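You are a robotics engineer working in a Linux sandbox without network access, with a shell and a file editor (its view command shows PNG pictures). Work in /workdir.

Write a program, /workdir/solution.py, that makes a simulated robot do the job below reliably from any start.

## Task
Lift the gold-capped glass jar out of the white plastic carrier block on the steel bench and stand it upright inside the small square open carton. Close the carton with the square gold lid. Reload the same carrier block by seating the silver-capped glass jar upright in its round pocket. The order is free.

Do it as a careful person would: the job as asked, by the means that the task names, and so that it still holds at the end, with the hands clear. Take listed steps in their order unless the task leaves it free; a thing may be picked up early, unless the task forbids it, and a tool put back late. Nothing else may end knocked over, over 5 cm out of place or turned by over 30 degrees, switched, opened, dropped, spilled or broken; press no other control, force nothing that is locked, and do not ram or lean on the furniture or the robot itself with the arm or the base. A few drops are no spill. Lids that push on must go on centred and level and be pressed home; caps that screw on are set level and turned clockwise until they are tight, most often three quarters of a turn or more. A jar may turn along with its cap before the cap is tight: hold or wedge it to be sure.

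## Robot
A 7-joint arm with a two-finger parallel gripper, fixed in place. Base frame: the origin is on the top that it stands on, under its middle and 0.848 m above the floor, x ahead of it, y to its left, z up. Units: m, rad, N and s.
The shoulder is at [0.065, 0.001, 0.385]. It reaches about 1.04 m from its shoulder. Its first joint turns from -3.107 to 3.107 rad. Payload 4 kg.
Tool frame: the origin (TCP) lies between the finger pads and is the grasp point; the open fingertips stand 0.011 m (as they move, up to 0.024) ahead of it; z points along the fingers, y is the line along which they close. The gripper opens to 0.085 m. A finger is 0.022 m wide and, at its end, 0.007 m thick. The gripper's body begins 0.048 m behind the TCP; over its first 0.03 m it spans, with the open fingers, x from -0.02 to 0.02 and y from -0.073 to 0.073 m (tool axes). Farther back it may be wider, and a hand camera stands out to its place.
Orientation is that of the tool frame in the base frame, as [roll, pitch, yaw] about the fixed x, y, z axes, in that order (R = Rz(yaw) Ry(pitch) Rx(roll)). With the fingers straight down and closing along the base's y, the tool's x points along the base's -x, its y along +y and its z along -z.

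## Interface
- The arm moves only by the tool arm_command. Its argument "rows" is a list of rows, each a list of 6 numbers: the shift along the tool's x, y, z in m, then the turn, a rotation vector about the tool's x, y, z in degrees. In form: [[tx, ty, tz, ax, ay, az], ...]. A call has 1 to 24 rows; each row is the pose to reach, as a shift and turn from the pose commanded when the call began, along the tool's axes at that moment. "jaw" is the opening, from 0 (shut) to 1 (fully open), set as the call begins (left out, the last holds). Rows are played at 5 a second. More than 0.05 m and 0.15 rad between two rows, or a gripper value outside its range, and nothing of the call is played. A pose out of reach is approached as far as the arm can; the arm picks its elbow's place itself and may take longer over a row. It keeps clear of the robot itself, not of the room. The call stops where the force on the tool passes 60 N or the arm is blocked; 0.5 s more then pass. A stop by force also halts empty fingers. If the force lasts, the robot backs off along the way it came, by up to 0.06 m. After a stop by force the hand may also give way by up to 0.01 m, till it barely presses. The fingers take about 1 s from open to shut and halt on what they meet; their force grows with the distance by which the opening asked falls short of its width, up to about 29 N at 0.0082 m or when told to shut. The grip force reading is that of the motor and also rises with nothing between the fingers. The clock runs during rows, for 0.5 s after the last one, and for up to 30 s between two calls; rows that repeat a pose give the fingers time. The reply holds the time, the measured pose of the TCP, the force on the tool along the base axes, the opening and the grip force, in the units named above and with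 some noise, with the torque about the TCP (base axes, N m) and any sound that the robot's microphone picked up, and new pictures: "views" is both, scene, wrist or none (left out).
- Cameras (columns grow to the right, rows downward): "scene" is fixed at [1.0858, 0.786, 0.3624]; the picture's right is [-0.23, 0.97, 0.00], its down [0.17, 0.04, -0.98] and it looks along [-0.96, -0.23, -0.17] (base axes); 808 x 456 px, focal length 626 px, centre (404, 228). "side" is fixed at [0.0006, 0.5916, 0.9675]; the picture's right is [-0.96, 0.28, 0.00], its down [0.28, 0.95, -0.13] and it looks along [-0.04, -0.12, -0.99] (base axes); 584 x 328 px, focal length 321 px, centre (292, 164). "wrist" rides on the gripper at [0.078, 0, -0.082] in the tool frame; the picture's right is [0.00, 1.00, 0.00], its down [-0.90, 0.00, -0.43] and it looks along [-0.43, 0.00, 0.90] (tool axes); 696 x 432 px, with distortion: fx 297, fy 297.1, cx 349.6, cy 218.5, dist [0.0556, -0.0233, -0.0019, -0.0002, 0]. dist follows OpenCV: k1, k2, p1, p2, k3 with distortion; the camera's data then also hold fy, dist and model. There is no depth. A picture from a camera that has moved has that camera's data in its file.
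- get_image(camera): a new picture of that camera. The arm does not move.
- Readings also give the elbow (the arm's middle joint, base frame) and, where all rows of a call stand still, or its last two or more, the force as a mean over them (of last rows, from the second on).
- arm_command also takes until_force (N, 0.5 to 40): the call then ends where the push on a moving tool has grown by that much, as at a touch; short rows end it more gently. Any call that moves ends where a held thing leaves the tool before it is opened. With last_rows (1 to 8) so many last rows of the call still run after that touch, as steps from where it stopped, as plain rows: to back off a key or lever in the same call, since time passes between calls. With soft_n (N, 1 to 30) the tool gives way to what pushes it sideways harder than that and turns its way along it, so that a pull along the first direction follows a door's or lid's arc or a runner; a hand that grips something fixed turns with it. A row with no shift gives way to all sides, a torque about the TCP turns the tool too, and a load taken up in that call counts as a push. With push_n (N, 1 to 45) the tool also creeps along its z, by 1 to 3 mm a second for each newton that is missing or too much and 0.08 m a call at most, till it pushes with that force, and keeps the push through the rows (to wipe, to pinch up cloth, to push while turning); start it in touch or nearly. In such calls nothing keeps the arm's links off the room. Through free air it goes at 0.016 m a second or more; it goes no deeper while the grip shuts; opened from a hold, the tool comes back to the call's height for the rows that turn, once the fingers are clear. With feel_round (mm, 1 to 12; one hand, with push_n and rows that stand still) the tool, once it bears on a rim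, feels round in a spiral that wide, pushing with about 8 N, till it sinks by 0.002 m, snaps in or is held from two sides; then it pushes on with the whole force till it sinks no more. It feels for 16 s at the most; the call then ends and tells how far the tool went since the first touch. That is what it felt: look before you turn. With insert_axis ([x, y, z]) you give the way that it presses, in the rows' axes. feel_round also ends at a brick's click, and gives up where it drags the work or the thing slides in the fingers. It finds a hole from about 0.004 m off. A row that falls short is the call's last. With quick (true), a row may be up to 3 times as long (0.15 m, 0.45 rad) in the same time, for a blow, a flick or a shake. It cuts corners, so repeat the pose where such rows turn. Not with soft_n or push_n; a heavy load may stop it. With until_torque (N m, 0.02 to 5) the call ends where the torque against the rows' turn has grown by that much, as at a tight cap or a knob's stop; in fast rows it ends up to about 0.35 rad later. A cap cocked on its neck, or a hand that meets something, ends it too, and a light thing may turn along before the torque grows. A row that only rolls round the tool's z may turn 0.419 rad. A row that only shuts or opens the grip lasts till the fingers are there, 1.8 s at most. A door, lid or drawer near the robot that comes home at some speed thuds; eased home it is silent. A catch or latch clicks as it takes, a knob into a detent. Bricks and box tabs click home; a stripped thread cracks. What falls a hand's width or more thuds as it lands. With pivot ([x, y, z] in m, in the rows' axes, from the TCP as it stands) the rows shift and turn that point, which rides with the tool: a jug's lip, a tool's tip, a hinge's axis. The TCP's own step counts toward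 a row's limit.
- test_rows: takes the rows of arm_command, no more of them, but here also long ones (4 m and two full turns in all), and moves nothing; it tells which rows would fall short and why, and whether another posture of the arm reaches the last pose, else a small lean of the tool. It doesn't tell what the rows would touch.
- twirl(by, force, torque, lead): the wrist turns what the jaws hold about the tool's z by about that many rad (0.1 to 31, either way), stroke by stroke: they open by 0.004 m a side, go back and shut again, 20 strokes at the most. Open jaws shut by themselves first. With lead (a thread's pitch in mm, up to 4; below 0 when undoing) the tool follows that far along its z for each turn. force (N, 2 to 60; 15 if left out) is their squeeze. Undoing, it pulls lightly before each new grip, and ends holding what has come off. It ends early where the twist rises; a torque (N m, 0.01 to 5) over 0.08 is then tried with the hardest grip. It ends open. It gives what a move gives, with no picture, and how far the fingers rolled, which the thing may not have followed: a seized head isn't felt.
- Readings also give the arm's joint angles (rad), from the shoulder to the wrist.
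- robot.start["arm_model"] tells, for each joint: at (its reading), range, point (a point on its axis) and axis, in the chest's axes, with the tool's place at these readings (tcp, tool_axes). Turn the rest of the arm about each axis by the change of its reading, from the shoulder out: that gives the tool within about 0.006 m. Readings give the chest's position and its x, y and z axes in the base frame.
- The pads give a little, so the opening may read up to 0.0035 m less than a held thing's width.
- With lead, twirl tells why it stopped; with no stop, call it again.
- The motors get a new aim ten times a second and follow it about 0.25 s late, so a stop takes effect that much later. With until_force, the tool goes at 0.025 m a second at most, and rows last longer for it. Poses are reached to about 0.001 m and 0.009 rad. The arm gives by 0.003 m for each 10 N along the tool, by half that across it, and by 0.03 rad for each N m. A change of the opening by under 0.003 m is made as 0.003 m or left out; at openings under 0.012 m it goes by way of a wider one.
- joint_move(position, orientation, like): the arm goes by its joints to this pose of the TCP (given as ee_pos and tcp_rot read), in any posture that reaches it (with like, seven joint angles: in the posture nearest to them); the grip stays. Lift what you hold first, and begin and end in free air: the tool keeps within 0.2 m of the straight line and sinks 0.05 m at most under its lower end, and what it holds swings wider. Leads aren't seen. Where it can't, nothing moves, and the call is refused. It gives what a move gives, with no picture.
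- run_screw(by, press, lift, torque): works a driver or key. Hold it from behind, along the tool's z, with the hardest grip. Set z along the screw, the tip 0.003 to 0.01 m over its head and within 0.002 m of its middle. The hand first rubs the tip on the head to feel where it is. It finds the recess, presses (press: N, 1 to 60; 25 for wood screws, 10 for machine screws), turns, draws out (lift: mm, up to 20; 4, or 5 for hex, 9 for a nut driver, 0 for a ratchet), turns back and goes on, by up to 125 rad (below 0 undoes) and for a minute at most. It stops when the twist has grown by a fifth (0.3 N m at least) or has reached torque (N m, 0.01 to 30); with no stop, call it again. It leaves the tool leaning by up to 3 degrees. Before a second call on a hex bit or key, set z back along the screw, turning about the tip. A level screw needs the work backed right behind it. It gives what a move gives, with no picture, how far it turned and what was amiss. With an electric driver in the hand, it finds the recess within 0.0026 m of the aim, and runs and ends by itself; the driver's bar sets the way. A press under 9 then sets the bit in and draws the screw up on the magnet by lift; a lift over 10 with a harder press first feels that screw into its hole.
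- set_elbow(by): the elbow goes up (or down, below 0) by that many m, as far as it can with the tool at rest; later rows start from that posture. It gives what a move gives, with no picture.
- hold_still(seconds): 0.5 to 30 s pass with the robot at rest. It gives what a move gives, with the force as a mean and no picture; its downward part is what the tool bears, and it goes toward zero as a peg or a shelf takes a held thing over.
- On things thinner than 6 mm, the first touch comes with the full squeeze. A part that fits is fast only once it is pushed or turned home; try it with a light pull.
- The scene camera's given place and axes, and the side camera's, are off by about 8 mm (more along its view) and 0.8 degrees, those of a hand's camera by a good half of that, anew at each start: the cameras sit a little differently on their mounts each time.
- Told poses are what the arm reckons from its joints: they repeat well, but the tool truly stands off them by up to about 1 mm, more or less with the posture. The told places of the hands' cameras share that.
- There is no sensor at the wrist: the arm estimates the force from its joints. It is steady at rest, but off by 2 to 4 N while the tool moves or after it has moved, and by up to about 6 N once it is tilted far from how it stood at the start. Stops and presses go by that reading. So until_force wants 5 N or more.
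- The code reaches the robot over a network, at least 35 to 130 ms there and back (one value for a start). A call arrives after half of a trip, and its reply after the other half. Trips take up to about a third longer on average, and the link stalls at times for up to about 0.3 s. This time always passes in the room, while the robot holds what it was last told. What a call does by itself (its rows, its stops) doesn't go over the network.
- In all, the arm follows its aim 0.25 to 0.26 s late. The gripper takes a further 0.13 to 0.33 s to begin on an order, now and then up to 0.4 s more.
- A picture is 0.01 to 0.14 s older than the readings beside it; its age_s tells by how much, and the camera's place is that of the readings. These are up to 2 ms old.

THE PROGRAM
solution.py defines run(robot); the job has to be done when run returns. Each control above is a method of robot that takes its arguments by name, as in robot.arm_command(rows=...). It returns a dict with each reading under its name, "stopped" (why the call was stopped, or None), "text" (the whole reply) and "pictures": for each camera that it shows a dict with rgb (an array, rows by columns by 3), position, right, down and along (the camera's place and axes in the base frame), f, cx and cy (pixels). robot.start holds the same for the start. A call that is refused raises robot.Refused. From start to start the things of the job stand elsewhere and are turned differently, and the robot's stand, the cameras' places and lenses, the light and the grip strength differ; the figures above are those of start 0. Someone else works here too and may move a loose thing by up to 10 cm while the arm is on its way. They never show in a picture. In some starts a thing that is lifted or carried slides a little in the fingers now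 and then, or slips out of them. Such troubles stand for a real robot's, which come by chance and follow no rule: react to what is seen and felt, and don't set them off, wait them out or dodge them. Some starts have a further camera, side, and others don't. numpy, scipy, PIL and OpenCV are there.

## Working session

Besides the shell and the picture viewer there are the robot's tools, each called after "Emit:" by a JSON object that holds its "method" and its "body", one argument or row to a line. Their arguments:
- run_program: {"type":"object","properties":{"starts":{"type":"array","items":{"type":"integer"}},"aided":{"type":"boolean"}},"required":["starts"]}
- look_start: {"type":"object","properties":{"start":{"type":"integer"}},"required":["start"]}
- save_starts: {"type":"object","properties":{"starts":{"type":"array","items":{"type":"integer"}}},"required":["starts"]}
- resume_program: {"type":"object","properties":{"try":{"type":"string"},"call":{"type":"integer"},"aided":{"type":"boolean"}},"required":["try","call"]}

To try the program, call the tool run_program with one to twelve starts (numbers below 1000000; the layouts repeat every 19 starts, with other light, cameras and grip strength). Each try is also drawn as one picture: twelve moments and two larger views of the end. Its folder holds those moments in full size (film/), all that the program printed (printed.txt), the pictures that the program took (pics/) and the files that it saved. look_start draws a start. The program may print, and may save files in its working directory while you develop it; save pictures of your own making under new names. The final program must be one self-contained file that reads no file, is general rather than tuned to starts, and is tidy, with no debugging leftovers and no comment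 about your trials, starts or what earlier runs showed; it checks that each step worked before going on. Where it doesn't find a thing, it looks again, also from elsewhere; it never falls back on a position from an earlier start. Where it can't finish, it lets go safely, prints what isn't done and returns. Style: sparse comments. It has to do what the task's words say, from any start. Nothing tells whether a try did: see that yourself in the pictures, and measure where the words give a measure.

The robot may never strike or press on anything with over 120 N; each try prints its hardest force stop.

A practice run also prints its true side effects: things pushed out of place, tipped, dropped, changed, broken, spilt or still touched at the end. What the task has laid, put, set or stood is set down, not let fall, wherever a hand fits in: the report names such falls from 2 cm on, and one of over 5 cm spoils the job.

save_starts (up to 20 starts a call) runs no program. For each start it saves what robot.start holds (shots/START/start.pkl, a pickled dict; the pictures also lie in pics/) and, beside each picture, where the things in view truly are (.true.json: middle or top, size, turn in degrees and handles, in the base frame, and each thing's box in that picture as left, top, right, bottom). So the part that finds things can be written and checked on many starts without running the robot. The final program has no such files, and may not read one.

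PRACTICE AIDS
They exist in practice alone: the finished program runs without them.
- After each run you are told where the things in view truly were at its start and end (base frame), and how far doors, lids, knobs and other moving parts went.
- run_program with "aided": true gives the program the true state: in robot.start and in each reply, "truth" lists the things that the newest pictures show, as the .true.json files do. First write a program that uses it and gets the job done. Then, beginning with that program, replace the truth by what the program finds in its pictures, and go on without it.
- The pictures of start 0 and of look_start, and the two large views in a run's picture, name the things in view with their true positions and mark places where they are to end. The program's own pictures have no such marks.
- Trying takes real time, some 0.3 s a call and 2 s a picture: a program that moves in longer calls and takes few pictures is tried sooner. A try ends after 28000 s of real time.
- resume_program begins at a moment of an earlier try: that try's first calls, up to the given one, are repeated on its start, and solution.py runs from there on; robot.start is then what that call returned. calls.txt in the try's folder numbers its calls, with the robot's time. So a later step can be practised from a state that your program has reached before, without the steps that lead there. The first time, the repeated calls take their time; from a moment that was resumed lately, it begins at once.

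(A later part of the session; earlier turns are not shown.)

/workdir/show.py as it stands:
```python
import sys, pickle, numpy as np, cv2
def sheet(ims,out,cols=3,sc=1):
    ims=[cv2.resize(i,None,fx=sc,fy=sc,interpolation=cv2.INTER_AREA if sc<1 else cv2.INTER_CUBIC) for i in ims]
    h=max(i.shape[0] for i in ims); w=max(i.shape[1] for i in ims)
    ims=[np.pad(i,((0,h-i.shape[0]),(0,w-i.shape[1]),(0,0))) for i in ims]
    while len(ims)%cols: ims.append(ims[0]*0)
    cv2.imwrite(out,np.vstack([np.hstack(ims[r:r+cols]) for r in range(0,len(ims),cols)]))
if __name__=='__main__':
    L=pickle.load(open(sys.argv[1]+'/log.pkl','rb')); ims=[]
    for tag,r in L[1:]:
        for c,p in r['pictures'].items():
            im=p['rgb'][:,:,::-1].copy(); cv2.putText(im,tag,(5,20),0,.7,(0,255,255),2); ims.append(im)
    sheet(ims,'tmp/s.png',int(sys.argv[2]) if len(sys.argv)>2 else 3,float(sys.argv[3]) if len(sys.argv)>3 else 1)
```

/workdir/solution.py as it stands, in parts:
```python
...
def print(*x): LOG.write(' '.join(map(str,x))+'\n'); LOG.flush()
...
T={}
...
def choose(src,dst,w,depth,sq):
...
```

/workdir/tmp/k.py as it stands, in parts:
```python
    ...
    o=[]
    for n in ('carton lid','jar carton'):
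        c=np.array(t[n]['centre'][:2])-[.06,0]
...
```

View /workdir/tmp/s.png

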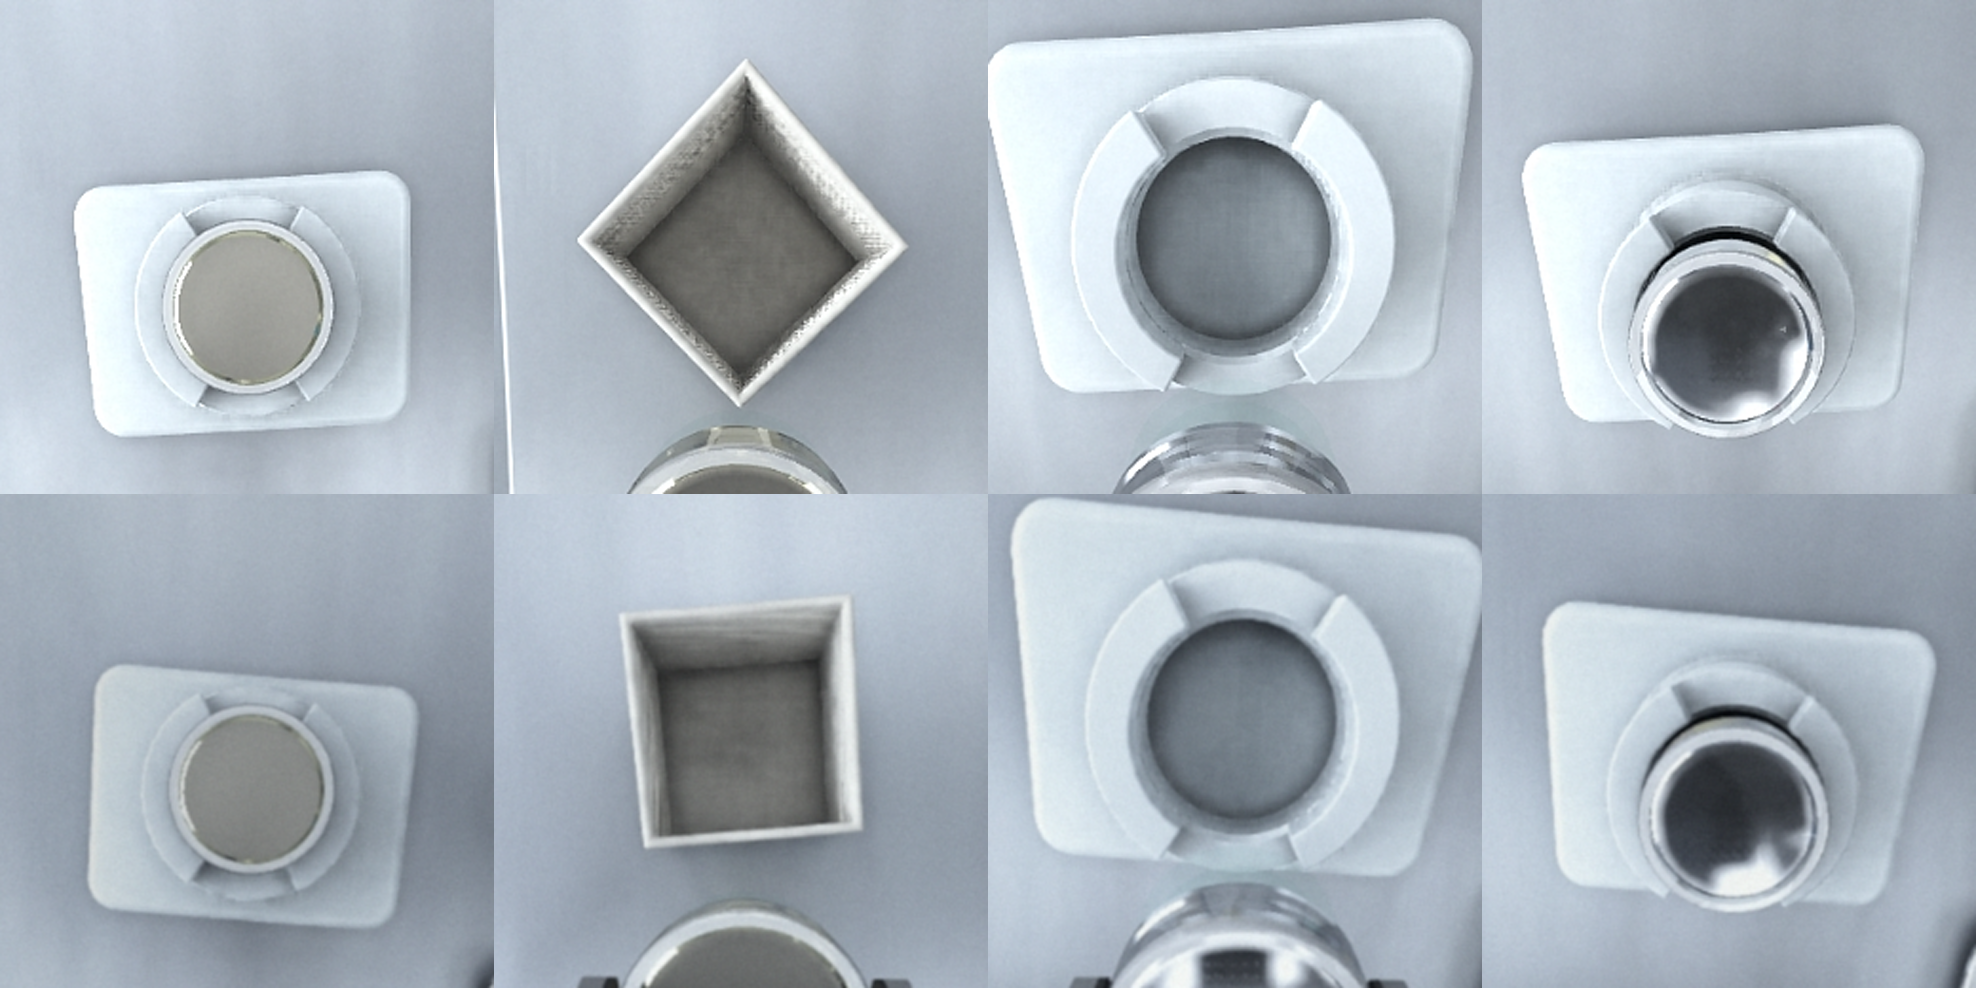

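```bash
mkdir -p /workdir/dev && cd /workdir && cat > dev/dims.py <<'E'
# fit mount from truth + look at radial profiles
import pickle,cv2,numpy as np,sys
from scipy.spatial.transform import Rotation as Ro
sys.path.insert(0,'/workdir')
from show import sheet
def proj(p,P):
    A=np.array([p['right'],p['down'],p['along']]); c=(P-p['position'])@A.T
    x,y=c[...,0]/c[...,2],c[...,1]/c[...,2]; k1,k2,p1,p2,k3=p['dist']; r=x*x+y*y; g=1+r*(k1+r*(k2+r*k3))
    return np.stack([p['f']*(x*g+2*p1*x*y+p2*(r+2*x*x))+p['cx'],p['fy']*(y*g+p1*(r+2*y*y)+2*p2*x*y)+p['cy']],-1)
ims=[]
for s in (4,7):
  L=pickle.load(open(f'runs/011_start{s}/log.pkl','rb'))
  for tag,r in L[1:]:
    for tg,name,z in (('sil hover','puck',.04),('sil over','puck',.089),('gold up','gold-capped cream jar',None),('sil at','silver-capped cream jar',.049)):
      if tag==tg:
        t=[t for _,q in L for t in q.get('truth',[]) if t['name']==name][0] if z else [t for t in r['truth'] if t['name']==name][0]
        c=np.array(t.get('top',t.get('centre'))); c[2]=z or c[2]+.028
        h=.1 if z==.04 else .05; g=np.linspace(-h,h,480); X,Y=np.meshgrid(g,-g)
        uv=proj(r['pictures']['wrist'],c+np.dstack([X,Y,0*X])).astype(np.float32)
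        im=cv2.remap(r['pictures']['wrist']['rgb'][:,:,::-1],uv[...,0],uv[...,1],cv2.INTER_CUBIC); ims.append(im)
sheet(ims,'tmp/s.png',4,1)
E
python3 dev/dims.py; python3 - <<'E'
import pickle,numpy as np
for s in range(19):
    r=pickle.load(open(f'/workdir/shots/{s}/start.pkl','rb')); p=r['pictures']['wrist']
    print(s,list(r['pictures']),p['rgb'].shape,p['f'],p['cx'],p['cy'],p.get('dist'),r['ee_pos'],r['tcp_rot'],r['joint angles'], r['pictures']['scene']['rgb'].shape, r['pictures']['scene']['position'],'dist' in r['pictures']['scene'])
E
```

```text
0 ['scene', 'wrist', 'side'] (432, 696, 3) 297.0 349.6 218.5 [ 0.0556 -0.0233 -0.0019 -0.0002  0.    ] [-0.2209, 0.4031, 0.3598] [3.141, 0.0, -3.141] [1.67, 0.63, -0.911, 1.372, 0.494, 1.375, 0.562] (456, 808, 3) [1.0858 0.786  0.3624] False
1 ['scene', 'wrist', 'side'] (432, 696, 3) 297.0 349.6 218.5 [ 0.0556 -0.0233 -0.0019 -0.0002  0.    ] [-0.0623, 0.455, 0.3693] [-3.14, 0.0, -3.141] [1.7, 0.429, -0.201, 1.44, 0.087, 1.283, 1.236] (456, 808, 3) [0.8743 0.4059 0.3792] False
2 ['scene', 'wrist', 'side'] (432, 696, 3) 297.0 349.6 218.5 [ 0.0556 -0.0233 -0.0019 -0.0002  0.    ] [0.2688, 0.3346, 0.3324] [3.141, 0.0, 3.14] [0.941, 0.284, -0.089, 1.775, 0.028, 1.084, 2.101] (456, 808, 3) [-0.5912  0.5003  0.5034] False
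3 ['scene', 'wrist', 'side'] (432, 696, 3) 297.0 349.6 218.5 [ 0.0556 -0.0233 -0.0019 -0.0002  0.    ] [0.0465, 0.431, 0.2863] [-3.141, 0.002, -3.141] [1.524, 0.419, -0.106, 1.74, 0.054, 0.984, 1.491] (456, 808, 3) [-0.6176  0.192   0.316 ] False
4 ['scene', 'wrist', 'side'] (432, 696, 3) 297.0 349.6 218.5 [ 0.0556 -0.0233 -0.0019 -0.0002  0.    ] [0.4099, -0.2367, 0.3011] [-3.142, -0.002, 3.14] [-0.309, 0.387, 0.396, 1.758, -0.169, 1.03, -2.377] (456, 808, 3) [ 1.002  -0.8124  0.4272] False
5 ['scene', 'wrist', 'side'] (432, 696, 3) 297.0 349.6 218.5 [ 0.0556 -0.0233 -0.0019 -0.0002  0.    ] [-0.1261, 0.4428, 0.3248] [3.138, 0.002, -3.138] [1.688, 0.515, -0.44, 1.497, 0.23, 1.178, 0.981] (456, 808, 3) [-0.5381  0.047   0.3953] False
6 ['scene', 'wrist', 'side'] (432, 696, 3) 297.0 349.6 218.5 [ 0.0556 -0.0233 -0.0019 -0.0002  0.    ] [0.3689, 0.2617, 0.2935] [-3.141, -0.002, 3.14] [0.532, 0.365, -0.222, 1.808, 0.094, 0.979, 2.346] (456, 808, 3) [-0.6637  0.6428  0.3519] False
7 ['scene', 'wrist', 'side'] (432, 696, 3) 297.0 349.6 218.5 [ 0.0556 -0.0233 -0.0019 -0.0002  0.    ] [-0.0964, 0.4497, 0.3801] [3.141, 0.0, -3.142] [1.623, 0.461, -0.443, 1.393, 0.197, 1.33, 1.068] (456, 808, 3) [1.0216 0.9656 0.5638] False
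8 ['scene', 'wrist', 'side'] (432, 696, 3) 297.0 349.6 218.5 [ 0.0556 -0.0233 -0.0019 -0.0002  0.    ] [0.0691, 0.4183, 0.337] [3.141, 0.0, -3.141] [1.471, 0.332, -0.101, 1.691, 0.037, 1.121, 1.559] (456, 808, 3) [0.8842 0.5015 0.4437] False
9 ['scene', 'wrist', 'side'] (432, 696, 3) 297.0 349.6 218.5 [ 0.0556 -0.0233 -0.0019 -0.0002  0.    ] [-0.1991, 0.3874, 0.344] [3.14, 0.0, -3.141] [1.632, 0.569, -0.864, 1.501, 0.442, 1.276, 0.597] (456, 808, 3) [0.6458 0.981  0.3766] False
10 ['scene', 'wrist', 'side'] (432, 696, 3) 297.0 349.6 218.5 [ 0.0556 -0.0233 -0.0019 -0.0002  0.    ] [0.2377, 0.3938, 0.3313] [-3.142, 0.0, -3.141] [1.051, 0.368, -0.129, 1.658, 0.052, 1.119, 1.948] (456, 808, 3) [0.8255 0.4404 0.3923] False
11 ['scene', 'wrist', 'side'] (432, 696, 3) 297.0 349.6 218.5 [ 0.0556 -0.0233 -0.0019 -0.0002  0.    ] [0.3054, 0.4295, 0.3248] [3.14, 0.0, -3.141] [0.979, 0.51, -0.112, 1.452, 0.059, 1.182, 2.042] (456, 808, 3) [-0.5555  0.2948  0.4869] False
12 ['scene', 'wrist', 'side'] (432, 696, 3) 297.0 349.6 218.5 [ 0.0556 -0.0233 -0.0019 -0.0002  0.    ] [0.0853, 0.4394, 0.3692] [3.14, 0.0, 3.142] [1.449, 0.349, -0.086, 1.555, 0.031, 1.239, 1.602] (456, 808, 3) [-0.6192  0.7312  0.3676] False
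13 ['scene', 'wrist', 'side'] (432, 696, 3) 297.0 349.6 218.5 [ 0.0556 -0.0233 -0.0019 -0.0002  0.    ] [0.1349, 0.4397, 0.3801] [-3.142, -0.002, -3.142] [1.344, 0.354, -0.077, 1.508, 0.026, 1.279, 1.717] (456, 808, 3) [-0.5637  0.7802  0.3731] False
14 ['scene', 'wrist', 'side'] (432, 696, 3) 297.0 349.6 218.5 [ 0.0556 -0.0233 -0.0019 -0.0002  0.    ] [-0.1712, 0.4264, 0.2834] [3.141, 0.0, -3.141] [1.723, 0.597, -0.552, 1.545, 0.339, 1.096, 0.789] (456, 808, 3) [-0.7263  0.437   0.4151] False
15 ['scene', 'wrist', 'side'] (432, 696, 3) 297.0 349.6 218.5 [ 0.0556 -0.0233 -0.0019 -0.0002  0.    ] [-0.2303, 0.2979, 0.3792] [-3.141, -0.002, -3.141] [2.3, 0.284, -0.052, 1.611, 0.016, 1.244, 0.787] (456, 808, 3) [-0.8259  0.5809  0.4129] False
16 ['scene', 'wrist', 'side'] (432, 696, 3) 297.0 349.6 218.5 [ 0.0556 -0.0233 -0.0019 -0.0002  0.    ] [0.245, 0.4847, 0.3106] [-3.14, 0.0, 3.14] [1.26, 0.571, 0.093, 1.386, -0.054, 1.187, 1.979] (456, 808, 3) [0.8853 0.4616 0.4536] False
17 ['scene', 'wrist', 'side'] (432, 696, 3) 297.0 349.6 218.5 [ 0.0556 -0.0233 -0.0019 -0.0002  0.    ] [-0.0446, 0.4467, 0.3662] [3.14, 0.0, 3.141] [1.709, 0.396, -0.131, 1.496, 0.054, 1.253, 1.293] (456, 808, 3) [0.8924 0.7117 0.3691] False
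18 ['scene', 'wrist', 'side'] (432, 696, 3) 297.0 349.6 218.5 [ 0.0556 -0.0233 -0.0019 -0.0002  0.    ] [0.3631, -0.2117, 0.3187] [-3.14, 0.002, 3.14] [-0.253, 0.251, 0.447, 1.892, -0.126, 1.025, -2.391] (456, 808, 3) [ 1.1707 -0.8458  0.3292] False
```

View /workdir/tmp/s.png

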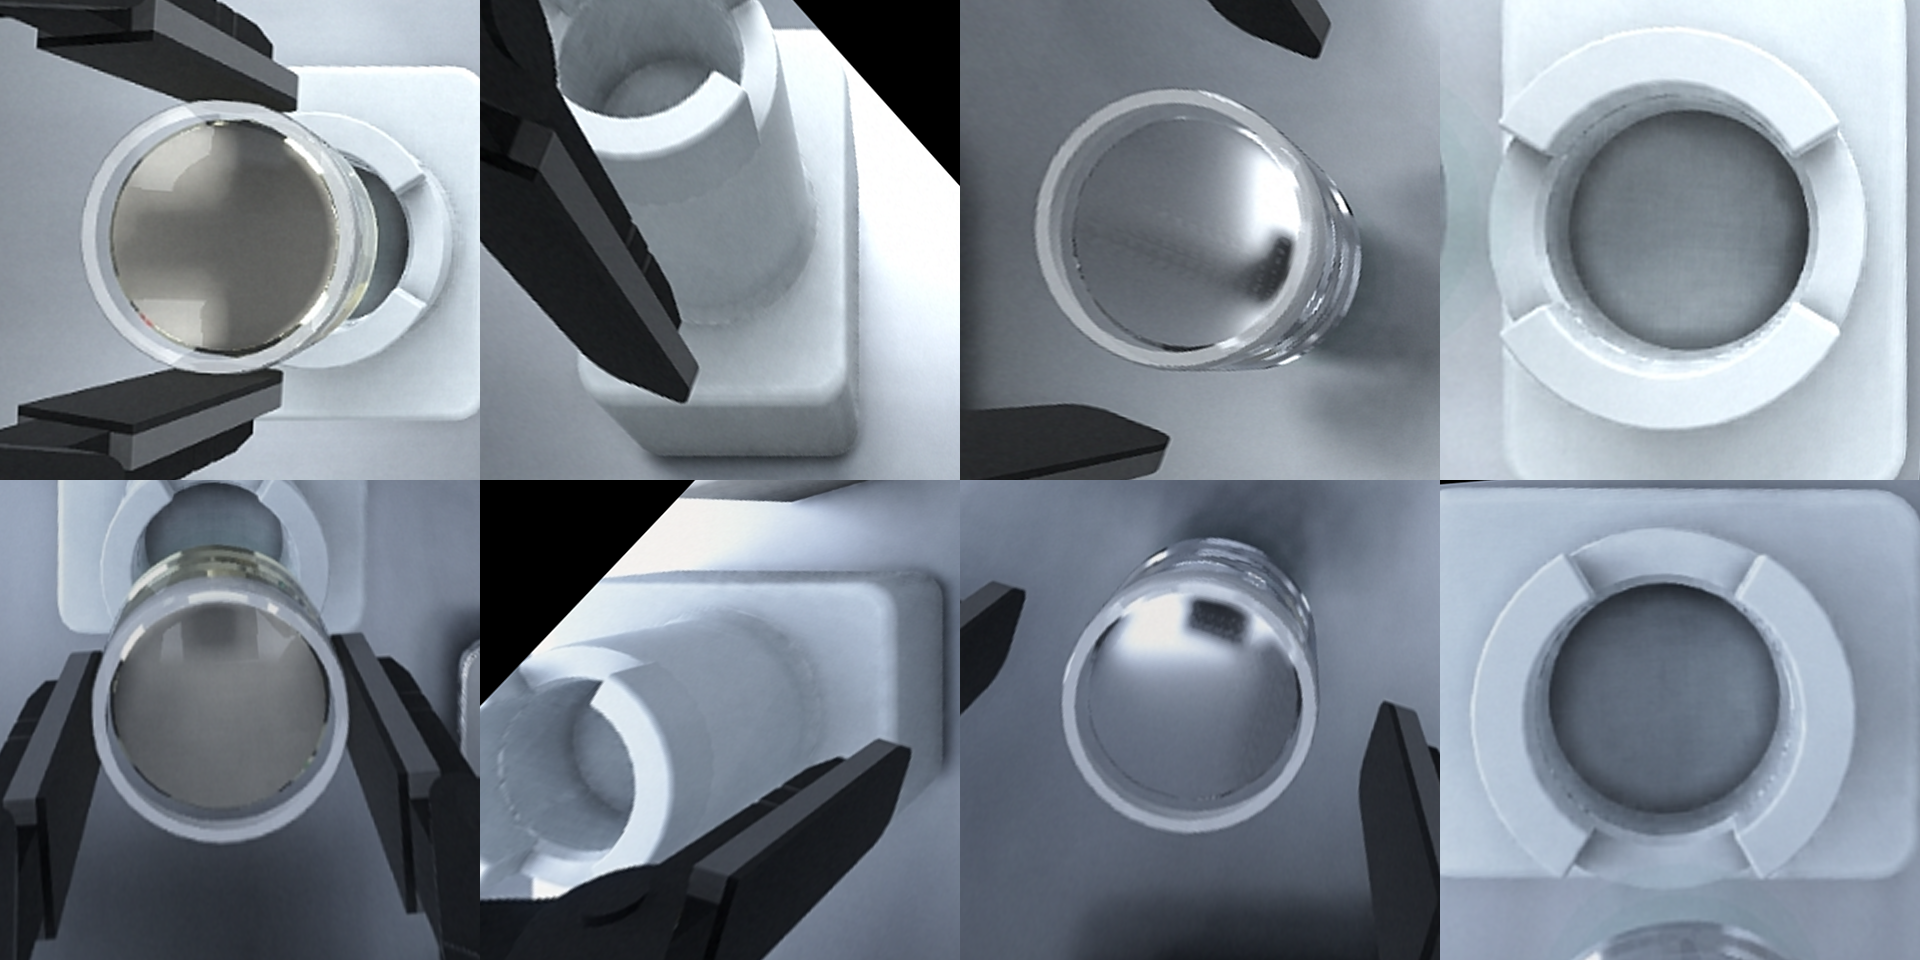

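```bash
cd /workdir && cat > src/a_base.py <<'E'
"""Packs the gold-capped jar in its carton, closes it, and reloads the carrier with the silver-capped jar."""
import cv2
import numpy as np
from scipy import fft, ndimage
from scipy.optimize import least_squares
from scipy.spatial.transform import Rotation

rad = np.radians
UP = np.array([0.0, 0.0, 1.0])
SHOULDER = np.array([0.06, 0.0, 0.385])
JAW = 0.085

JAR_R, JAR_H, CAP_H = 0.028, 0.049, 0.021
BOX_W, BOX_H, BOX_FLOOR = 0.068, 0.054, 0.003
LID_W, LID_H, LID_SEATED = 0.077, 0.016, 0.058
COLLAR_R, COLLAR_H, POCKET_FLOOR = 0.041, 0.089, 0.062
BASE_L, BASE_W, BASE_H = 0.147, 0.111, 0.035


def unit(az):
    return np.array([np.cos(az), np.sin(az), 0.0])


def wrap(a, period=2 * np.pi):
    return (a + period / 2) % period - period / 2


def turn(vec):
    return Rotation.from_rotvec(vec).as_matrix()


def radial(p):
    return np.arctan2(p[1] - SHOULDER[1], p[0] - SHOULDER[0])


def at(p, z):
    return np.array([p[0], p[1], z])


def apart(p, q):
    return float(np.hypot(p[0] - q[0], p[1] - q[1]))


def frame(az, tilt):
    """Tool axes: fingers leaning by tilt towards az, closing level, camera on the az side."""
    z = np.sin(tilt) * unit(az) - np.cos(tilt) * UP
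    x = np.cos(tilt) * unit(az) + np.sin(tilt) * UP
    return np.c_[x, np.cross(z, x), z]


def fingertip(width):
    return np.interp(width, [0, 0.03, 0.056, 0.077, 0.085], [0.0242, 0.0236, 0.0199, 0.014, 0.0109])
E
cat > src/b_see.py <<'E'
from a_base import *  # build: drop

# ---------------------------------------------------------------- edge models

GREY, YELLOW = 0, 1
ALWAYS, FACING, AVERTED, INSIDE, BESIDE = range(5)


def circle(r, z, n, arc=np.pi):
    a = (np.arange(n // 2) + 0.5) / (n // 2) * arc - arc / 2
    normal = np.array([unit(t) for t in np.r_[a, a + np.pi]])
    return normal * r + z * UP, normal


def rectangle(length, width, z, n, part=0.85):
    points, normals = [], []
    for k in range(4):
        out, side = (length, width) if k % 2 == 0 else (width, length)
        for t in np.linspace(-part, part, n // 4):
            points.append(unit(k * np.pi / 2) * out / 2 + unit((k + 1) * np.pi / 2) * t * side / 2 + z * UP)
            normals.append(unit(k * np.pi / 2))
    return np.array(points), np.array(normals)


class Shape:
    """Level outlines below the middle of a thing's top. Each has a channel, a sign
    (1: inner side brighter, -1: darker, 0: either) and a rule for when it shows."""

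    def __init__(self, period, opening, *outlines):
        self.period, self.opening = period, opening
        self.points = np.vstack([o[0][0] for o in outlines])
        self.normals = np.vstack([o[0][1] for o in outlines])
        self.channel, self.sign, self.rule = (
            np.concatenate([np.full(len(o[0][0]), o[k]) for o in outlines]) for k in (1, 2, 3))
        self.size = np.hypot(*self.points[:, :2].T).max()

    def shown(self, eye):
        ray = eye - self.points
        facing = np.sum(ray * self.normals, 1) > 0
        rim = self.points[:, :2] - ray[:, :2] * (self.points[:, 2] / ray[:, 2])[:, None]
        reach = np.abs(rim).max(1) if self.period == np.pi / 2 else np.hypot(*rim.T)
        middle = np.hypot(*((rim + self.points[:, :2]) / 2).T)
        beside = np.minimum(reach, middle) > COLLAR_R + 0.004
        return np.choose(self.rule, [True, facing, ~facing, reach < self.opening, beside])


CAP = Shape(0, 0.0245,
            (circle(JAR_R, 0, 48), GREY, 0, ALWAYS),
            (circle(0.0248, 0, 48), GREY, 0, ALWAYS))
LID = Shape(np.pi / 2, 0,
            (rectangle(LID_W, LID_W, 0, 56), YELLOW, 1, AVERTED),
            (rectangle(LID_W, LID_W, 0, 56), GREY, 1, FACING),
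            (rectangle(LID_W, LID_W, -LID_H, 56), YELLOW, 1, FACING))
RIM = ((rectangle(BOX_W, BOX_W, 0, 56), GREY, 0, ALWAYS),
       (rectangle(0.062, 0.062, 0, 56), GREY, -1, ALWAYS))
EMPTY_BOX = Shape(np.pi / 2, 0.030, *RIM,
                  (rectangle(0.062, 0.062, BOX_FLOOR - BOX_H, 32), GREY, -1, INSIDE))
BOX = Shape(np.pi / 2, 0, *RIM)
BLOCK = ((rectangle(BASE_L, BASE_W, BASE_H - COLLAR_H, 64, 0.75), GREY, 0, BESIDE),
         (circle(COLLAR_R, 0, 40, rad(100)), GREY, 1, ALWAYS))
CARRIER = Shape(np.pi, 0, *BLOCK)
EMPTY_CARRIER = Shape(np.pi, 0.028, *BLOCK,
                      (circle(0.030, 0, 32, rad(100)), GREY, -1, ALWAYS),
                      (circle(0.0285, POCKET_FLOOR - COLLAR_H, 48), GREY, -1, INSIDE))


# ---------------------------------------------------------------- pictures

def sample(image, uv):
    uv = np.asarray(uv, np.float32)
    flat = uv.reshape(len(uv), -1, 2)
    out = cv2.remap(image, flat[..., 0], flat[..., 1], cv2.INTER_LINEAR)
    return out.reshape(uv.shape[:-1] + image.shape[2:])


class View:
    """A picture with its camera. mount is the hand camera's error: a turn and a shift in its own axes."""

    def __init__(self, picture, mount=None):
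        self.picture = picture
        self.mount = np.zeros(6) if mount is None else mount
        u, _, vt = np.linalg.svd(np.array([picture['right'], picture['down'], picture['along']]).T)
        self.told_axes, self.told_eye = u @ vt, np.array(picture['position'])
        self.rgb = np.asarray(picture['rgb'], np.float32)
        r, g, b = np.moveaxis(cv2.GaussianBlur(self.rgb, (0, 0), 0.7) + 12, 2, 0)
        self.grey = 120 * np.log((r + g + b) / 3 + 30)
        self.yellow = cv2.GaussianBlur(100 * np.log((r + g) / (2 * b)), (0, 0), 0.7)
        self.slopes = np.dstack([cv2.Sobel(c, cv2.CV_32F, dx, 1 - dx, scale=0.125)
                                 for c in (self.grey, self.yellow) for dx in (1, 0)])
        self.free = np.zeros(self.grey.shape, np.float32)
        self.free[3:-3, 3:-3] = 1

    @property
    def eye(self):
        return self.told_eye + self.told_axes @ self.mount[3:]

    @property
    def axes(self):
        return self.told_axes @ turn(self.mount[:3])

    def project(self, points):
        p = self.picture
        c = (points - self.eye) @ self.axes
        depth = np.maximum(c[..., 2], 1e-3)
        x, y = np.clip(c[..., 0] / depth, -1.6, 1.6), np.clip(c[..., 1] / depth, -1.2, 1.2)
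        k1, k2, p1, p2, k3 = p.get('dist', np.zeros(5))
        r2 = x * x + y * y
        gain = 1 + r2 * (k1 + r2 * (k2 + r2 * k3))
        u = p['f'] * (x * gain + 2 * p1 * x * y + p2 * (r2 + 2 * x * x)) + p['cx']
        v = p.get('fy', p['f']) * (y * gain + p1 * (r2 + 2 * y * y) + 2 * p2 * x * y) + p['cy']
        return np.where(c[..., 2:] > 0.01, np.stack([u, v], -1), -99)

    def cast(self, uv, z):
        """Where a pixel's ray meets the level z."""
        p = self.picture
        lens = np.array([[p['f'], 0, p['cx']], [0, p.get('fy', p['f']), p['cy']], [0, 0, 1]])
        x, y = cv2.undistortPoints(np.float64(uv).reshape(1, 1, 2), lens, p.get('dist', np.zeros(5)))[0, 0]
        ray = self.axes @ [x, y, 1]
        return self.eye + ray * (z - self.eye[2]) / min(ray[2], -0.02)

    def hide(self, points, margin):
        hull = cv2.convexHull(np.round(self.project(points)).astype(np.int32))
        cv2.fillConvexPoly(self.free, hull, 0)
        cv2.polylines(self.free, [hull], True, 0, 2 * margin)

    def hide_fingers(self, tcp, axes, width):
        tip, y = fingertip(width), width / 2
        pad = [(0.011, y, tip), (0.011, y + 0.008, tip), (0.011, y, tip - 0.04), (0.012, y + 0.02, tip - 0.04)]
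        link = [(0.018, y + 0.004, tip - 0.04), (0.018, y + 0.028, tip - 0.045), (0.02, 0.012, -0.075),
                (0.02, 0.07, -0.065)]
        for part in (pad, link):
            for side in (-1, 1):
                corners = np.array([(s * x, side * y, z) for x, y, z in part for s in (-1, 1)])
                self.hide(tcp + corners @ axes.T, 9)
        self.free[-14:] = 0

    def outline(self, shape, origin, axes):
        """The shape's points in the picture, their outward normals there, and which of them show."""
        points = origin + shape.points @ axes.T
        uv = self.project(points)
        along = self.project(points + 1e-4 * np.cross(UP, shape.normals) @ axes.T) - uv
        normal = along[:, ::-1] * [-1, 1] / (np.linalg.norm(along, axis=1)[:, None] + 1e-9)
        shown = shape.shown((self.eye - origin) @ axes)
        return uv, normal, shown, shown & (sample(self.free, uv) > 0.99)

    def edges(self, shape, uv, normal, offsets):
        """Edge strength and edge likeness (-1 to 1) at offsets along the normals."""
        slopes = sample(self.slopes, uv[:, None] + offsets[:, None] * normal[:, None])
        g = np.where(shape.channel[:, None, None] == GREY, slopes[..., :2], slopes[..., 2:])
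        across = -np.sum(g * normal[:, None], 2)
        power = np.sum(g * g, 2)
        across = np.where(shape.sign[:, None] == 0, np.abs(across), np.maximum(across * shape.sign[:, None], 0))
        return across, np.maximum(2 * across ** 2 - power, -0.3 * power) / (power + 1.5)

    def match(self, shape, origin, axes):
        """How well the shape fits there (up to 1), and the share of it that is in sight."""
        uv, normal, shown, seen = self.outline(shape, origin, axes)
        if seen.sum() < 8:
            return 0.0, 0.0
        likeness = self.edges(shape, uv, normal, np.array([-0.6, 0, 0.6]))[1].max(1)
        return float(likeness[seen].mean()), seen.sum() / shown.sum()

    def fit(self, shape, place, start, spread, spans=(4, 3, 2, 2)):
        """Moves the numbers that place() turns into a pose until the shape lies on the picture's edges."""
        x, spread = np.array(start, float), np.array(spread, float)
        for span in spans:
            uv, normal, _, seen = self.outline(shape, *place(x))
            offsets = np.arange(-span, span + 0.1, 0.25)
            strength, likeness = self.edges(shape, uv, normal, offsets)
            peak = (strength >= np.roll(strength, 1, 1)) & (strength > np.roll(strength, -1, 1))
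            peak[:, [0, -1]] = False
            merit = peak * np.maximum(likeness, 0) * strength ** 0.3 * np.exp(-(offsets / span) ** 2)
            best = merit.argmax(1)
            rows = np.arange(len(uv))
            weight = seen * peak[rows, best] * np.maximum(likeness[rows, best], 0)
            slope = np.array([np.sum((self.outline(shape, *place(x + 0.01 * step))[0] - uv) * normal, 1) * 100
                              for step in np.diag(spread)]).T
            move = np.zeros(len(x))
            for _ in range(4):
                w = weight / (1 + ((offsets[best] - slope @ move) / (0.3 * span)) ** 2)
                move = np.linalg.solve(slope.T * w @ slope + np.eye(len(x)),
                                       slope.T * w @ offsets[best] - (x - start) / spread)
            x += move * spread
        return x

    def search(self, shape, z, around, radius, count):
        """The best fitting places (x, y, yaw) of an upright shape with its top at z."""
        cell = np.clip(np.linalg.norm(self.eye - at(around, z)) / 380, 0.0006, 0.002)
        n = fft.next_fast_len(int(2 * (radius + shape.size) / cell) + 4)
        line = (np.arange(n) - n // 2) * cell
        xs, ys = np.meshgrid(around[0] + line, around[1] + line, indexing='ij')
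        used = np.isin(shape.rule, (ALWAYS, AVERTED, BESIDE))
        layers = []
        for level in np.unique(shape.points[used, 2]):
            pick = used & (shape.points[:, 2] == level)
            uv = self.project(np.dstack([xs, ys, np.full_like(xs, z + level)]))
            plane = sample((self.grey, self.yellow)[shape.channel[pick][0]], uv)
            g = cv2.Sobel(plane, cv2.CV_32F, 0, 1, scale=0.125) + 1j * cv2.Sobel(plane, cv2.CV_32F, 1, 0, scale=0.125)
            field = ndimage.gaussian_filter(g * g / (np.abs(g) ** 2 + 2) * (sample(self.free, uv) > 0.99), 0.7)
            layers.append((pick, fft.fft2(field.astype(np.complex64))))
        best, yaws = np.full((n, n), -1.0), np.zeros((n, n))
        for yaw in np.arange(0, shape.period + 1e-6, 0.003 / shape.size):
            total = 0
            for pick, spectrum in layers:
                i, j = np.round(shape.points[pick] @ turn(yaw * UP).T / cell).astype(int)[:, :2].T
                normal = shape.normals[pick] @ turn(yaw * UP).T
                kernel = np.zeros((n, n), np.complex64)
                np.add.at(kernel, (i, j), (normal[:, 0] + 1j * normal[:, 1]) ** 2)
                total = total + spectrum * np.conj(fft.fft2(kernel))
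            score = fft.ifft2(total).real / used.sum()
            yaws[score > best] = yaw
            best = np.maximum(best, score)
        peaks = (best == ndimage.maximum_filter(best, int(0.008 / cell))) & (best > 0.1)
        peaks &= np.hypot(xs - around[0], ys - around[1]) < radius
        order = np.argsort(-best[peaks])[:count]
        return np.c_[xs[peaks], ys[peaks], yaws[peaks]][order]

    def find(self, shape, z, around, radius, count=6):
        """Sightings of an upright shape, the best first."""
        found = []
        for x, y, yaw in self.search(shape, z, around, radius, count):
            top = np.array([x, y, z])
            ray = top - self.eye
            basis = np.c_[np.eye(3)[:, :2], ray]

            def place(v):
                return top + basis @ v[:3], turn(v[3] * UP)

            v = self.fit(shape, place, [0, 0, 0, yaw], [0.005, 0.005, 0.005 / np.linalg.norm(ray) * 0.4, 0.1])
            found.append(Sighting(self, shape, z, place(v)[0], v[3], *self.match(shape, *place(v))))
        return sorted(found, key=lambda s: -s.score * min(1, s.share / 0.8))


class Sighting:
    def __init__(self, view, shape, z, top, yaw, score, share):
        self.view, self.shape, self.z, self.score, self.share = view, shape, z, score, share
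        self.local = (top - view.eye) @ view.axes
        self.heading = unit(yaw) @ view.axes

    @property
    def top(self):
        ray = self.view.axes @ self.local
        return self.view.eye + ray * (self.z - self.view.eye[2]) / ray[2]

    @property
    def height(self):
        """The top's height as told by its size in the picture."""
        return (self.view.eye + self.view.axes @ self.local)[2]

    @property
    def yaw(self):
        x, y, _ = self.view.axes @ self.heading
        return np.arctan2(y, x)

    def tint(self, inner, outer):
        """Median yellowness of a ring around the top's middle."""
        points = np.vstack([circle(r, 0, 24)[0] for r in np.linspace(inner, outer, 4)])
        uv = self.view.project(self.top + points)
        values = sample(self.view.yellow, uv)[sample(self.view.free, uv) > 0.99]
        return float(np.median(values)) if len(values) else 0.0
E
cat > dev/dv.py <<'E'
import sys,pickle,time; sys.path[:0]=['/workdir/src','/workdir']
from b_see import *
from show import sheet
np.set_printoptions(precision=4,suppress=True,linewidth=200)
def mkview(r,mount=None):
    v=View(r['pictures']['wrist'],mount); v.hide_fingers(np.array(r['ee_pos']),Rotation.from_euler('xyz',r['tcp_rot']).as_matrix(),r['width']); return v
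def draw(im,v,shape,o,A,col=(0,0,255),k=1):
    uv,n,sh,seen=v.outline(shape,o,A)
    for p in uv[seen]: cv2.circle(im,tuple(np.round((p+.5)*k-.5).astype(int)),0 if k==1 else 1,col,-1)
def base(v,k=1):
    im=v.picture['rgb'][:,:,::-1].copy(); im[v.free<.5]=im[v.free<.5]*.6+[60,0,60]
    return cv2.resize(im,None,fx=k,fy=k,interpolation=cv2.INTER_CUBIC)
def tr(r,name):
    for t in r.get('truth',[]):
        if t['name']==name: return np.array(t.get('centre',t.get('top'))),rad(t['yaw'])
E
cat > dev/t1.py <<'E'
from dv import *
ims=[]
for s in (0,2,4,6,7,8):
    L=pickle.load(open(f'/workdir/runs/011_start{s}/log.pkl','rb'))
    for tag,r in L[1:4]:
        v=mkview(r); im=base(v); c=v.cast((350,200),0); t0=time.time(); out=[]
        for nm,shape,z,col in (('carton lid',LID,LID_H,(255,0,0)),('jar carton',EMPTY_BOX,BOX_H,(0,255,0)),('jar puck',CARRIER,COLLAR_H,(0,255,255)),('gold-capped cream jar',CAP,.111,(255,255,0)),('silver-capped cream jar',CAP,JAR_H,(0,0,255))):
            f=v.find(shape,z,c,.38,14 if shape is CAP else 6); T=tr(L[0][1],nm) or tr(r,nm)
            good=[x for x in f if apart(x.top,T[0])<.013]; bad=[x for x in f if apart(x.top,T[0])>=.013]
            out.append('%s %s/%.2f'%(nm[-6:] if shape is not CAP else nm[:4],'%.2f(%.1f)'%(good[0].score,good[0].share) if good else '----',bad[0].score if bad else 0))
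            if good: draw(im,v,shape,good[0].view.eye+v.axes@good[0].local,turn(good[0].yaw*UP),col)
        print(s,tag,' | '.join(out),'%.1fs'%(time.time()-t0)); ims.append(im)
sheet(ims[:9],'/workdir/tmp/s.png',3,.95)
E
cd dev && python3 t1.py
```

```text
0 survey on lid 0.98(1.0)/0.79 | carton 0.96(1.0)/0.84 | r puck 0.67(0.9)/0.58 | gold 0.90(1.0)/0.83 | silv 0.89(1.0)/0.94 2.9s
0 survey2 on lid 0.96(1.0)/0.58 | carton 0.93(1.0)/0.75 | r puck 0.76(0.8)/0.51 | gold 0.89(0.6)/0.70 | silv 0.92(1.0)/0.87 7.4s
0 survey3 on lid 0.98(1.0)/0.69 | carton 0.94(1.0)/0.53 | r puck 0.89(0.9)/0.54 | gold 0.93(1.0)/0.70 | silv 0.99(1.0)/0.81 7.2sTraceback (most recent call last):
  File "/workdir/dev/t1.py", line 9, in <module>
    good=[x for x in f if apart(x.top,T[0])<.013]; bad=[x for x in f if apart(x.top,T[0])>=.013]
                                      ~^^^
TypeError: 'NoneType' object is not subscriptable
```

View /workdir/tmp/s.png

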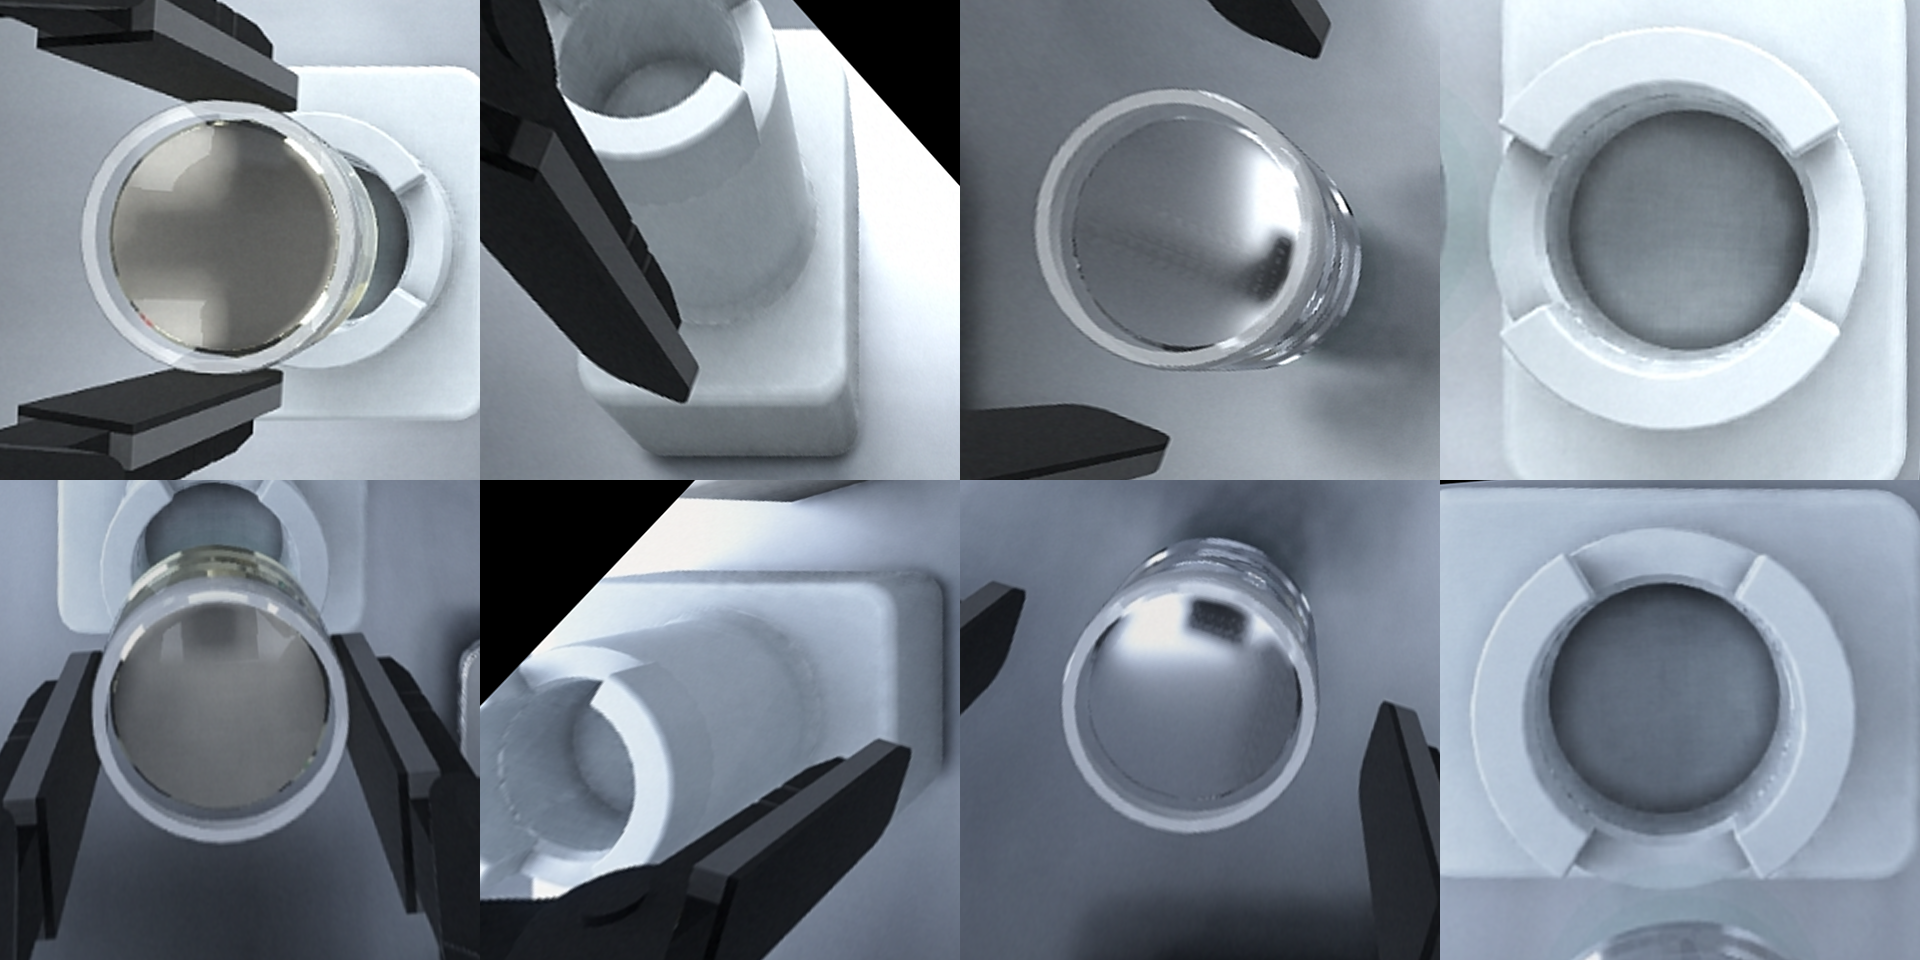

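```bash
cd /workdir/dev && sed -i "s/T=tr(L\[0\]\[1\],nm) or tr(r,nm)/T=next(tr(q,nm) for _,q in L if tr(q,nm))/" t1.py && python3 t1.py
```

```text
0 survey on lid 0.98(1.0)/0.79 | carton 0.96(1.0)/0.84 | r puck 0.67(0.9)/0.58 | gold 0.90(1.0)/0.83 | silv 0.89(1.0)/0.94 2.6s
0 survey2 on lid 0.96(1.0)/0.58 | carton 0.93(1.0)/0.75 | r puck 0.76(0.8)/0.51 | gold 0.89(0.6)/0.70 | silv 0.92(1.0)/0.87 7.1s
0 survey3 on lid 0.98(1.0)/0.69 | carton 0.94(1.0)/0.53 | r puck 0.89(0.9)/0.54 | gold 0.93(1.0)/0.70 | silv 0.99(1.0)/0.81 6.8s
2 survey on lid 0.97(1.0)/0.76 | carton 0.91(1.0)/0.78 | r puck ----/0.59 | gold 0.78(0.9)/0.81 | silv 0.91(1.0)/0.94 2.5s
2 survey2 on lid 0.98(1.0)/0.67 | carton 0.91(1.0)/0.81 | r puck 0.73(0.7)/0.83 | gold 0.78(0.7)/0.70 | silv 0.87(1.0)/0.84 6.9s
2 survey3 on lid 0.98(1.0)/0.58 | carton 0.92(1.0)/0.64 | r puck 0.60(0.8)/0.53 | gold 0.89(0.7)/0.65 | silv 0.97(1.0)/0.82 6.9s
4 survey on lid 0.98(1.0)/0.66 | carton 0.97(1.0)/0.86 | r puck 0.71(1.0)/0.63 | gold 0.89(1.0)/0.83 | silv 0.89(1.0)/0.93 2.5s
4 survey2 on lid 0.98(1.0)/0.66 | carton 0.97(1.0)/0.84 | r puck 0.73(0.6)/0.67 | gold ----/0.76 | silv 0.90(1.0)/0.89 7.1s
4 survey3 on lid 0.98(1.0)/0.66 | carton 0.94(1.0)/0.55 | r puck ----/0.55 | gold ----/0.68 | silv 0.96(1.0)/0.86 7.3s
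6 survey on lid 0.97(1.0)/0.69 | carton 0.92(1.0)/0.83 | r puck ----/0.61 | gold 0.84(0.8)/0.81 | silv 0.87(1.0)/0.93 2.6s
6 survey2 on lid 0.98(1.0)/0.65 | carton 0.87(1.0)/0.88 | r puck 0.67(0.6)/0.63 | gold 0.80(0.6)/0.68 | silv 0.90(1.0)/0.84 8.2s
6 survey3 on lid 0.98(1.0)/0.57 | carton 0.89(1.0)/0.62 | r puck ----/0.66 | gold ----/0.69 | silv 0.93(0.9)/0.86 8.6s
7 survey on lid 0.98(1.0)/0.82 | carton 0.95(1.0)/0.85 | r puck 0.69(1.0)/0.53 | gold 0.88(1.0)/0.83 | silv 0.94(1.0)/0.95 3.0s
7 survey2 on lid 0.97(1.0)/0.84 | carton 0.98(1.0)/0.85 | r puck 0.79(0.8)/0.49 | gold 0.86(0.7)/0.68 | silv 0.93(1.0)/0.86 9.4s
7 survey3 on lid 0.98(1.0)/0.74 | carton 0.97(1.0)/0.51 | r puck 0.85(1.0)/0.46 | gold 0.91(1.0)/0.66 | silv 0.99(1.0)/0.84 7.5s
8 survey on lid 0.96(1.0)/0.63 | carton 0.65(1.0)/0.84 | r puck ----/0.86 | gold 0.80(0.9)/0.79 | silv 0.91(1.0)/0.93 2.6s
8 survey2 on lid 0.98(1.0)/0.60 | carton ----/0.72 | r puck 0.77(0.8)/0.85 | gold 0.73(0.8)/0.67 | silv ----/0.87 7.3s
8 survey3 on lid 0.98(1.0)/0.53 | carton 0.87(1.0)/0.52 | r puck 0.70(0.9)/0.48 | gold ----/0.87 | silv 0.98(1.0)/0.82 7.7s
```

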